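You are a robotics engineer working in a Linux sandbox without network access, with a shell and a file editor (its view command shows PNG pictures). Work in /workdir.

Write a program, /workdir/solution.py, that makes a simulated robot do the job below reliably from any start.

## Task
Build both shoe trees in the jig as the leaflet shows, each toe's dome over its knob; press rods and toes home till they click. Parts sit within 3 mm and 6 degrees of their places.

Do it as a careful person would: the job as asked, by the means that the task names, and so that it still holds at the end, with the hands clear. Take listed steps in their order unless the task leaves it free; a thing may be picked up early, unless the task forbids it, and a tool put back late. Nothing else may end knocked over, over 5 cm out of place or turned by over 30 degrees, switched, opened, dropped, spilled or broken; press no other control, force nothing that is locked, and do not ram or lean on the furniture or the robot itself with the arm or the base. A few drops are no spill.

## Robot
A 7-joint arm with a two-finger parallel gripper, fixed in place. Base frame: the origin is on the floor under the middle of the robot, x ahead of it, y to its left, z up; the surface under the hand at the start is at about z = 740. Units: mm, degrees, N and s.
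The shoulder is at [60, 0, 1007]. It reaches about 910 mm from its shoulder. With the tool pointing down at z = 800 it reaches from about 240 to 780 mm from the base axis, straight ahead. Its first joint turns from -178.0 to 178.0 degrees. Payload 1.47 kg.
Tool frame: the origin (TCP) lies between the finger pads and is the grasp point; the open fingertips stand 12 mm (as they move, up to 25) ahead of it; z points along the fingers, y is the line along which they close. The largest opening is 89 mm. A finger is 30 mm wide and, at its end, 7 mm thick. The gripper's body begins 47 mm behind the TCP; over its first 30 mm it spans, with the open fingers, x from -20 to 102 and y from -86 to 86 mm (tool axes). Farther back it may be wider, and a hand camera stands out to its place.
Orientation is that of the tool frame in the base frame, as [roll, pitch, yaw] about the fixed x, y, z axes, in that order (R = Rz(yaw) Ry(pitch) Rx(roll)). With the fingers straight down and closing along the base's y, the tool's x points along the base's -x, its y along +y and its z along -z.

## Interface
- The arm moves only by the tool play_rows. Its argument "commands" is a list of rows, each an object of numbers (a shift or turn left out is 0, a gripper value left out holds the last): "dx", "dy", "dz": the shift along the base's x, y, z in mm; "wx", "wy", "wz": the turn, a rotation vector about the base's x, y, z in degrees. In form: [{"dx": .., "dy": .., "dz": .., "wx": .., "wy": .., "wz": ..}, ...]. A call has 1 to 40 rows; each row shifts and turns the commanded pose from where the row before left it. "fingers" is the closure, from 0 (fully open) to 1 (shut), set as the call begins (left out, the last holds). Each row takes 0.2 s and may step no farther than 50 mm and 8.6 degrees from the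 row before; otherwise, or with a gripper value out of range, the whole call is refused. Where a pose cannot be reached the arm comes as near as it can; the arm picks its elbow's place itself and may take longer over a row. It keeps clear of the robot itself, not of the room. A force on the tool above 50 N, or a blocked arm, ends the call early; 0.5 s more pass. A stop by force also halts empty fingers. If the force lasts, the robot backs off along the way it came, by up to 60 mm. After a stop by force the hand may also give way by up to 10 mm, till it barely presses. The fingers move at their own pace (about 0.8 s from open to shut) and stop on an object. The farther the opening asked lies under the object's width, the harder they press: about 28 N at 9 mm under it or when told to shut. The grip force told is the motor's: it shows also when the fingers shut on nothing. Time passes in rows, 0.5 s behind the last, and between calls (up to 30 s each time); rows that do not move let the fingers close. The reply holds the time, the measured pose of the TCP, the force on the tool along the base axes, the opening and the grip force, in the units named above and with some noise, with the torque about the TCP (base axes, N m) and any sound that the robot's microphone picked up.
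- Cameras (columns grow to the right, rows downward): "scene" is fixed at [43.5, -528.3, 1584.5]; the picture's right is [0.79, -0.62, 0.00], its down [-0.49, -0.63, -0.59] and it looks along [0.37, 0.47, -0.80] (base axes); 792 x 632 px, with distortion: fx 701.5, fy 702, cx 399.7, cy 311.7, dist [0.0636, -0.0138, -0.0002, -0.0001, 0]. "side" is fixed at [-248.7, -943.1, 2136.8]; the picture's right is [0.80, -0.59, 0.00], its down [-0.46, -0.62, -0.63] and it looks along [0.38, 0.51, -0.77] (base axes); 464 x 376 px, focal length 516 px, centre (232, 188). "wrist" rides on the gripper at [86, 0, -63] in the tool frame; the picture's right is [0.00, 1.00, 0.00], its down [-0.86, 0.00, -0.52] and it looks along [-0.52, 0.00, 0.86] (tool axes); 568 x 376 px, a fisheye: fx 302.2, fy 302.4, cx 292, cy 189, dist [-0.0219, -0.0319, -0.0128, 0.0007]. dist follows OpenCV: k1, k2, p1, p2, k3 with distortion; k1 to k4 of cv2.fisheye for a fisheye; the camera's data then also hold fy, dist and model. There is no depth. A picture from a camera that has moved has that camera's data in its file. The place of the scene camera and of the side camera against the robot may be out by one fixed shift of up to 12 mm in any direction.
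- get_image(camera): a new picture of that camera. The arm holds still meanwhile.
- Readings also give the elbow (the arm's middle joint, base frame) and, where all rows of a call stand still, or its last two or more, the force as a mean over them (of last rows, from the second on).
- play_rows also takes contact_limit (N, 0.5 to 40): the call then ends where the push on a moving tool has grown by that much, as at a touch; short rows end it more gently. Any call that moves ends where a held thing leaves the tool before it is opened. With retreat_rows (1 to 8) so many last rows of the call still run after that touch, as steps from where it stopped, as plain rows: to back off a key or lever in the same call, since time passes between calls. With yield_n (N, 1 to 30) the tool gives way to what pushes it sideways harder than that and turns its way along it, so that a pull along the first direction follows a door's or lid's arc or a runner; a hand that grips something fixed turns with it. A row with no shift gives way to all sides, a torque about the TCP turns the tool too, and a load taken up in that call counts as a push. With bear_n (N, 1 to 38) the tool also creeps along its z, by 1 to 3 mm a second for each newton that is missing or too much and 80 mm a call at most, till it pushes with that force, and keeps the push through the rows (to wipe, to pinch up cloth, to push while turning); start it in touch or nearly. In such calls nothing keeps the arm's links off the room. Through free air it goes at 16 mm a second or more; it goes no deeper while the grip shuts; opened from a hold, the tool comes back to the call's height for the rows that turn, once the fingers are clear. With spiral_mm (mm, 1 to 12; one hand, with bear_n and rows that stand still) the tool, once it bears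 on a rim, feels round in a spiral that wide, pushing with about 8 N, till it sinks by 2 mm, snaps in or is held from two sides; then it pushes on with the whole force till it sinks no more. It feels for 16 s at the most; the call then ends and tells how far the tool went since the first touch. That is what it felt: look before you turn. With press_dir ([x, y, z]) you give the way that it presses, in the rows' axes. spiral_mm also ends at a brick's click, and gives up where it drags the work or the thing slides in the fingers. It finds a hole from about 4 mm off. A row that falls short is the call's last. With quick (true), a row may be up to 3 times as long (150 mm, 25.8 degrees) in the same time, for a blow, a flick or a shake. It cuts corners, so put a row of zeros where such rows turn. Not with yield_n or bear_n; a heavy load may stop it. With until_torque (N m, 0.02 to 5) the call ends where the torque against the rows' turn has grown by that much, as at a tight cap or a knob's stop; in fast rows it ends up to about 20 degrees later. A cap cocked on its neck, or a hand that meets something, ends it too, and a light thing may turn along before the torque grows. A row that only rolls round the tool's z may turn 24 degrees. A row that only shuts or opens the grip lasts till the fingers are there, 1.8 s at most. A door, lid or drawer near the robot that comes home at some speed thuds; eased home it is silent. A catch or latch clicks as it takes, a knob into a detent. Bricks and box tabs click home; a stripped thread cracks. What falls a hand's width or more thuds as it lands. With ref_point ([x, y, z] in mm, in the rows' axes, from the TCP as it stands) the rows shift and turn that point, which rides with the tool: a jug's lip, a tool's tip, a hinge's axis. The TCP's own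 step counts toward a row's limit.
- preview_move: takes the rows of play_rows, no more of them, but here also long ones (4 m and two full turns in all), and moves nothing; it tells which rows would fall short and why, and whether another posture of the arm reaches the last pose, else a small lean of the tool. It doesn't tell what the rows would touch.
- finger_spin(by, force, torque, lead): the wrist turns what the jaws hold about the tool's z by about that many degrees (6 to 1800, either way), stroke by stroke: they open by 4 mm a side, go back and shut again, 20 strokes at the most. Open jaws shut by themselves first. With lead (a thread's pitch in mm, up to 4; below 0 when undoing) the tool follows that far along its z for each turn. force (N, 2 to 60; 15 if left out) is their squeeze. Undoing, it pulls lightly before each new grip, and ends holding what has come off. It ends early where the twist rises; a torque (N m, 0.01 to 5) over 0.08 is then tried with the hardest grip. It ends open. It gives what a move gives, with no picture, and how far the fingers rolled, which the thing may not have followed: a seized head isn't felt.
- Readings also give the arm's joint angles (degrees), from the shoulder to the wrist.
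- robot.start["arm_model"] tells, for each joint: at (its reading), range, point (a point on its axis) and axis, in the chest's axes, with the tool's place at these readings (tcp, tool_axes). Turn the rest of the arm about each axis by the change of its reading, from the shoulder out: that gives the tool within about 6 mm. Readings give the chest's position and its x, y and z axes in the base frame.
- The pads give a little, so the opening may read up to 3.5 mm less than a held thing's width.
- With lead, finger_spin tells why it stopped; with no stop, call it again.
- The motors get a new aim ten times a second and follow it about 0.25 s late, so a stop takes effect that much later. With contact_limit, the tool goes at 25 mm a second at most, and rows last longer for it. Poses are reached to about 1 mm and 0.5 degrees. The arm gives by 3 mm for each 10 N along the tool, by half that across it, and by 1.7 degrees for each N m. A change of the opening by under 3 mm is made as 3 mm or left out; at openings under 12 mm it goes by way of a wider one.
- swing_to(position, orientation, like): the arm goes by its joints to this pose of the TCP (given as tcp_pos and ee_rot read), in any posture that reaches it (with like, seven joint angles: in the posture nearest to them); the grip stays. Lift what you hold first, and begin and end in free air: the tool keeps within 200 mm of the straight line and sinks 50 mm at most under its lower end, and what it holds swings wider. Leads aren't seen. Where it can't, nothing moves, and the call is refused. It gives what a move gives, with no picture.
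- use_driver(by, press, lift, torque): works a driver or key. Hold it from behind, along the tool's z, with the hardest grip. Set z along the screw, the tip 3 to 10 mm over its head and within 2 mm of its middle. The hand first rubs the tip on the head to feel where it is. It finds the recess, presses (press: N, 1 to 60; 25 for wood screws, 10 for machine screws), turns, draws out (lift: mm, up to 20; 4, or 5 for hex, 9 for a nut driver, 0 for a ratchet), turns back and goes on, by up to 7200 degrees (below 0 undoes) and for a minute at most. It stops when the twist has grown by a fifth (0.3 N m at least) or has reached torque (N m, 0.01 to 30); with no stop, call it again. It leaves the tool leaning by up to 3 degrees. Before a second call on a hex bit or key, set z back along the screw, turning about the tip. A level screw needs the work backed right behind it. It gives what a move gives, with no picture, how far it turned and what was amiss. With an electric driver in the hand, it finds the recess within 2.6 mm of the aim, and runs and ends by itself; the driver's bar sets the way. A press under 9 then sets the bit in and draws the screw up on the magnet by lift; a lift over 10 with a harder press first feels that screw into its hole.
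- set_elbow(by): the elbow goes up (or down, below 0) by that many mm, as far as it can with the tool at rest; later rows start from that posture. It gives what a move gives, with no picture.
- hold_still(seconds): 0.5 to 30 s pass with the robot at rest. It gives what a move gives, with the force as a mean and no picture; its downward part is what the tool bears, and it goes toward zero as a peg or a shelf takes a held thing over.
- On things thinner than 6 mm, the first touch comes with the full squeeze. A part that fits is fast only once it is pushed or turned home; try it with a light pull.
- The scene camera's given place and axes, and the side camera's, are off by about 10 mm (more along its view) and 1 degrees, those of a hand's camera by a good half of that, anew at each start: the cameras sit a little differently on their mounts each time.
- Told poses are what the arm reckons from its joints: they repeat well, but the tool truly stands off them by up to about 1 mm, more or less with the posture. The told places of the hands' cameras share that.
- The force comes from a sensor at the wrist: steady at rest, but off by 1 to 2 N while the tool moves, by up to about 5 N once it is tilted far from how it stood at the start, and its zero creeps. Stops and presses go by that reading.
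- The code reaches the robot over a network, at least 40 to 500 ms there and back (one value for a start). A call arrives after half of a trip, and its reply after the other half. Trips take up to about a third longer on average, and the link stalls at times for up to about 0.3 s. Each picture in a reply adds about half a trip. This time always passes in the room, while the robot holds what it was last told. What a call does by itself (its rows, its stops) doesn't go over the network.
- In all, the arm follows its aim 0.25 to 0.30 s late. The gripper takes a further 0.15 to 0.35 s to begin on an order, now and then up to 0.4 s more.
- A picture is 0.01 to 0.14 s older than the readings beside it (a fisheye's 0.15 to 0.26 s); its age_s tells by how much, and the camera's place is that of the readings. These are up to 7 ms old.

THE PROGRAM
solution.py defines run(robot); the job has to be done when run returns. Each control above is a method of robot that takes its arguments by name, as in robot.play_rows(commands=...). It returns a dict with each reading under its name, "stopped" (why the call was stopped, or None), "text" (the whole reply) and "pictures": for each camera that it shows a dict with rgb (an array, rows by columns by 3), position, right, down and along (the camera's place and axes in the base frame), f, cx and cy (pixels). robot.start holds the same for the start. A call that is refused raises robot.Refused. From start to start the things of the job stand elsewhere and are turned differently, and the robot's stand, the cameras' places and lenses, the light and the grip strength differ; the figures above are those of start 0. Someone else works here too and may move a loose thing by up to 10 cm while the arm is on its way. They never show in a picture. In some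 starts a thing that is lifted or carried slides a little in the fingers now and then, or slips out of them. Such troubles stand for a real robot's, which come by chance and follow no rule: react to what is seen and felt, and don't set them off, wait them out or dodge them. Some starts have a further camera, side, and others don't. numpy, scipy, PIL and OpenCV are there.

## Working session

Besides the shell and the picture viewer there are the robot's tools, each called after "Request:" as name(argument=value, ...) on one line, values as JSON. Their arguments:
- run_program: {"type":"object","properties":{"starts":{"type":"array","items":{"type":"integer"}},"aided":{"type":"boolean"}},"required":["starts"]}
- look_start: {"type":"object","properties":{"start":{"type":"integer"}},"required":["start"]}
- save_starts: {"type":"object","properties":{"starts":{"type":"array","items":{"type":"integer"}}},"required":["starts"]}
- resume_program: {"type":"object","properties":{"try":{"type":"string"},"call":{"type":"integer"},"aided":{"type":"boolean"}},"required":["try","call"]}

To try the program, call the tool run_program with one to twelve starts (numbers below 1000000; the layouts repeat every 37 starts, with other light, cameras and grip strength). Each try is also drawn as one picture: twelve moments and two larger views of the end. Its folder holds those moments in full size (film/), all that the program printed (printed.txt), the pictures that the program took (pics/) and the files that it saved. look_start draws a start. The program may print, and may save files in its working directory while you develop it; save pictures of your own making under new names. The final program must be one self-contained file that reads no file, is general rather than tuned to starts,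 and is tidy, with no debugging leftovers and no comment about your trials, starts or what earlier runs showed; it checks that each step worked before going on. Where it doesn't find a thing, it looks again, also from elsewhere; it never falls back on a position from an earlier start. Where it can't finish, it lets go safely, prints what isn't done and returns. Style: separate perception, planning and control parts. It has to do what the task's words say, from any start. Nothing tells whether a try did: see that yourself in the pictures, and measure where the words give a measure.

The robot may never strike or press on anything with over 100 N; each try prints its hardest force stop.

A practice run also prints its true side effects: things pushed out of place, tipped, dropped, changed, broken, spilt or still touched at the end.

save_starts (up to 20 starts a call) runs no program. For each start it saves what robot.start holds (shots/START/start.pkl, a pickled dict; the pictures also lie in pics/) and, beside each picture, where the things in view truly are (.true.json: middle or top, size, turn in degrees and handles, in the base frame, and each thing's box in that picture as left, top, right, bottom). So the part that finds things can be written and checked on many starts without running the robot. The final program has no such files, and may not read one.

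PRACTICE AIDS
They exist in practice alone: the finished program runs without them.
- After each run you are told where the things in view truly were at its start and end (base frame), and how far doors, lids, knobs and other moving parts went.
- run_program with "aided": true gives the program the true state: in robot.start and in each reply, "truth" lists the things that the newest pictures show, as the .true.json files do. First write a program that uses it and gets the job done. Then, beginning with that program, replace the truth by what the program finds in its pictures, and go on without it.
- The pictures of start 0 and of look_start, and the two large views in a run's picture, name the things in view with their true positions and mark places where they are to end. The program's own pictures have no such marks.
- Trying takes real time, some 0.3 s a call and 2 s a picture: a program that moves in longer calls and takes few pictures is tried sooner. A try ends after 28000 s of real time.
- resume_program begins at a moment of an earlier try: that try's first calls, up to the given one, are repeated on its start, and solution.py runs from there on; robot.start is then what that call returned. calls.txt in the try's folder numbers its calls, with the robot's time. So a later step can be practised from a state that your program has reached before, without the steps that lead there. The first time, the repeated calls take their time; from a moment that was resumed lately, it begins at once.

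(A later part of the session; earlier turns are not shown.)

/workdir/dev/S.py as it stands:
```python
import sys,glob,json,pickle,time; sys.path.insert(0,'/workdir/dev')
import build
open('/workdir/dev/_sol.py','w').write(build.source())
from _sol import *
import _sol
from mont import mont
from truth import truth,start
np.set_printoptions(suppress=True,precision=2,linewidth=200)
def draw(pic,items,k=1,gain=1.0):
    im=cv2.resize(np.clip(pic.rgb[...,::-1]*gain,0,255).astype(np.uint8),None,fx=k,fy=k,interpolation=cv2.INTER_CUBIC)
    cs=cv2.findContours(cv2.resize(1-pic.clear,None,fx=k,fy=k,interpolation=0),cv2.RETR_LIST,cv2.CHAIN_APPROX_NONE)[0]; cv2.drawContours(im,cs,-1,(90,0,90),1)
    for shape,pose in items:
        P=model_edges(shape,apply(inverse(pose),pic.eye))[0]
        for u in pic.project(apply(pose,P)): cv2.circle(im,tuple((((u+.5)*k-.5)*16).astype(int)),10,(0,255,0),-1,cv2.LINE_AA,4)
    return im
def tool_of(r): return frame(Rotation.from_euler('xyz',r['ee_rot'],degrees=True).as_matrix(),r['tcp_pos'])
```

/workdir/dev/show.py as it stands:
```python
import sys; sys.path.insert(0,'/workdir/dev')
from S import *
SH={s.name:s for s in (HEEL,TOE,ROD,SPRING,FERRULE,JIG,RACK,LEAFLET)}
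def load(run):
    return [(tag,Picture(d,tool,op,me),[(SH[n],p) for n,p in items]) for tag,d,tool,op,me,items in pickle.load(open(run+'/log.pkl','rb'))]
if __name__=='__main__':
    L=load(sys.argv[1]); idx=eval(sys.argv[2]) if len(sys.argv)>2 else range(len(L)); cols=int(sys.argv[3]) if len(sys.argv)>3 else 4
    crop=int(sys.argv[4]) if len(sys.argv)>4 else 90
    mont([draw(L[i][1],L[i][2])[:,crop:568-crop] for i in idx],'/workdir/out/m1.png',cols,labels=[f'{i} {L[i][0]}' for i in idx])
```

View /workdir/out/m1.png

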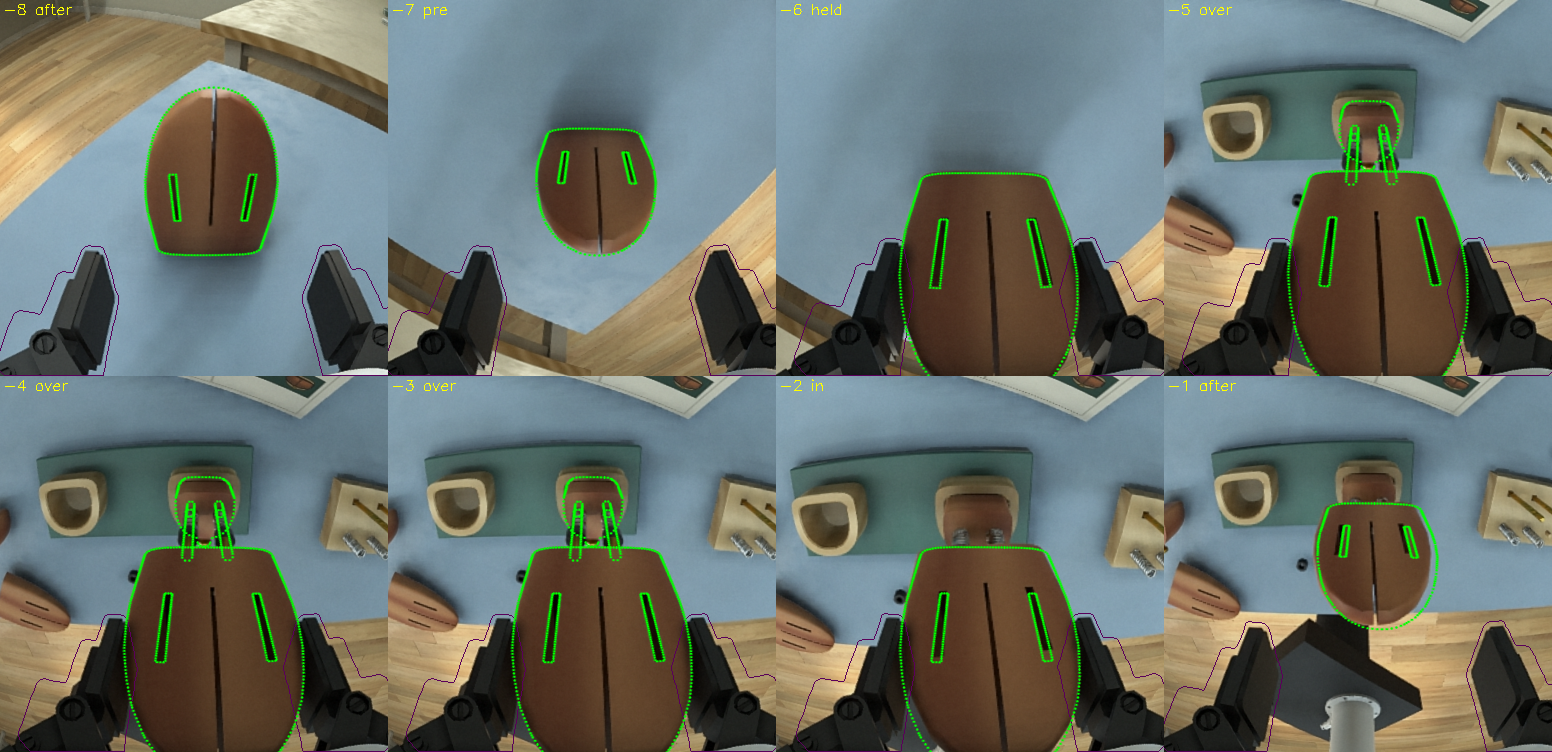

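View /workdir/start0/pics/000_scene.png

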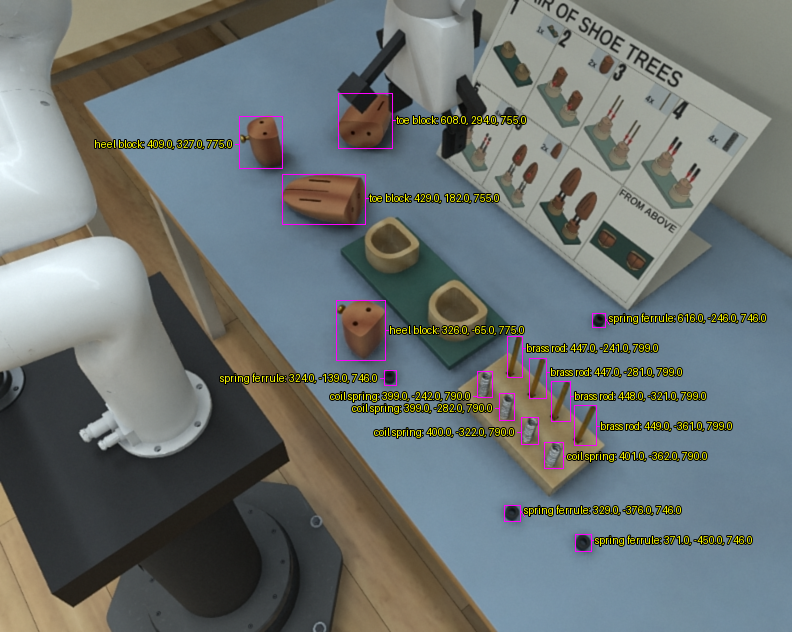

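```bash
cd /workdir && ls runs/014_start4/pics | head -8; ls runs/014_start4/pics | wc -l; tail -32 runs/014_start4/calls.txt | cut -c1-200; df -h . | tail -1; du -sh runs; cat dev/truth.py dev/mont.py; head -c 900 shots/4/pics/000_scene.true.json; python3 dev/show.py runs/014_start4 "[4,5,6,7,12,13,14,15,20,21,22,23]" 4
```

```text
000_scene.json
000_scene.png
000_side.json
000_side.png
000_wrist.json
000_wrist.png
005_wrist.json
005_wrist.png
114
194 432.0 s play_rows
195 432.3 s get_image
196 434.0 s play_rows
197 435.9 s swing_to
198 443.9 s play_rows
199 444.1 s get_image
200 445.7 s play_rows
201 449.5 s play_rows
202 451.5 s play_rows
203 453.6 s play_rows
204 453.8 s get_image
205 460.1 s play_rows
206 460.3 s get_image
207 465.2 s hold_still
208 465.4 s get_image
209 470.3 s hold_still
210 470.6 s get_image
211 475.4 s hold_still
212 477.4 s play_rows
213 484.2 s play_rows
214 485.3 s play_rows
215 486.3 s play_rows
216 487.3 s play_rows
217 488.3 s play_rows
218 489.3 s play_rows
219 490.3 s play_rows
220 491.4 s play_rows
221 493.4 s play_rows
222 493.6 s get_image
223 495.8 s play_rows
224 497.8 s play_rows
225 498.0 s get_image
/dev/vda        252G  1.9G   80G   3% /
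310M	runs
import json, glob, pickle, numpy as np
def truth(s):
    T={}
    for f in glob.glob(f'/workdir/shots/{s}/pics/*.true.json'):
        for t in json.load(open(f))['things']:
            T[(t['name'],tuple(t['centre']))]=t
    return sorted(T.values(),key=lambda t:(t['name'],t['centre'][1]))
def start(s): return pickle.load(open(f'/workdir/shots/{s}/start.pkl','rb'))
if __name__=='__main__':
  for s in range(37):
    T=truth(s); d=start(s)
    g=lambda n:[t for t in T if t['name']==n]
    print(s,'tcp',np.round(d['tcp_pos']).astype(int).tolist(),'z',g('heel block')[0]['foot_top_z'][0],'H',[(int(t['centre'][0]),int(t['centre'][1]),int(t['yaw'])) for t in g('heel block')],'T',[(int(t['centre'][0]),int(t['centre'][1]),int(t['yaw'])) for t in g('toe block')],'F',[(int(t['centre'][0]),int(t['centre'][1])) for t in g('spring ferrule')],'R',[(int(t['centre'][0]),int(t['centre'][1]),int(t['yaw'])) for t in g('brass rod')[:1]], len(T))
  print({(t['name'],tuple(t['size']),t['tilt']) for s in range(37) for t in truth(s)})
import sys, cv2, numpy as np
def mont(files, out, cols, scale=1.0, labels=None):
    ims=[cv2.imread(f) if isinstance(f,str) else f for f in files]
    ims=[cv2.resize(i,None,fx=scale,fy=scale,interpolation=cv2.INTER_AREA if scale<1 else cv2.INTER_CUBIC) for i in ims]
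    h=max(i.shape[0] for i in ims); w=max(i.shape[1] for i in ims)
    rows=(len(ims)+cols-1)//cols
    M=np.zeros((rows*h,cols*w,3),np.uint8)
    for k,i in enumerate(ims):
        r,c=divmod(k,cols); M[r*h:r*h+i.shape[0],c*w:c*w+i.shape[1]]=i
        if labels: cv2.putText(M,str(labels[k]),(c*w+3,r*h+14),0,0.5,(0,255,255),1)
    cv2.imwrite(out,M)
if __name__=='__main__':
    mont(sys.argv[4:],sys.argv[1],int(sys.argv[2]),float(sys.argv[3]),[f.split('/')[-1][:-4] for f in sys.argv[4:]])
{"time_s": 0.0, "things": [{"name": "heel block", "centre": [208.0, 518.0, 775.0], "size": [54.0, 60.0, 70.0], "yaw": -43.0, "tilt": 0, "foot_top_z": [740.0, 810.0], "box": [362, 170, 407, 228]}, {"name": "coil spring", "centre": [538.0, 172.0, 790.0], "size": [14.0, 14.0, 45.0], "yaw": 131.0, "tilt": 0, "foot_top_z": [768.0, 813.0], "box": [565, 434, 585, 468]}, {"name": "spring ferrule", "centre": [680.0, 185.0, 746.0], "size": [16.0, 16.0, 12.0], "yaw": -17.0, "tilt": 0, "foot_top_z": [740.0, 752.0], "box": [695, 490, 713, 509]}, {"name": "coil spring", "centre": [564.0, 142.0, 790.0], "size": [14.0, 14.0, 45.0], "yaw": 131.0, "tilt": 0, "foot_top_z": [768.0, 813.0], "box": [586, 465, 607, 499]}, {"name": "spring ferrule", "centre": [237.0, 287.0, 746.0], "size": [16.0, 16.0, 12.0], "yaw": 175.0, "tilt": 0, "foot_top_z": [740.0, 752.0], "box": [342, 328, 354, 343]}, {"name": "heel blo
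```

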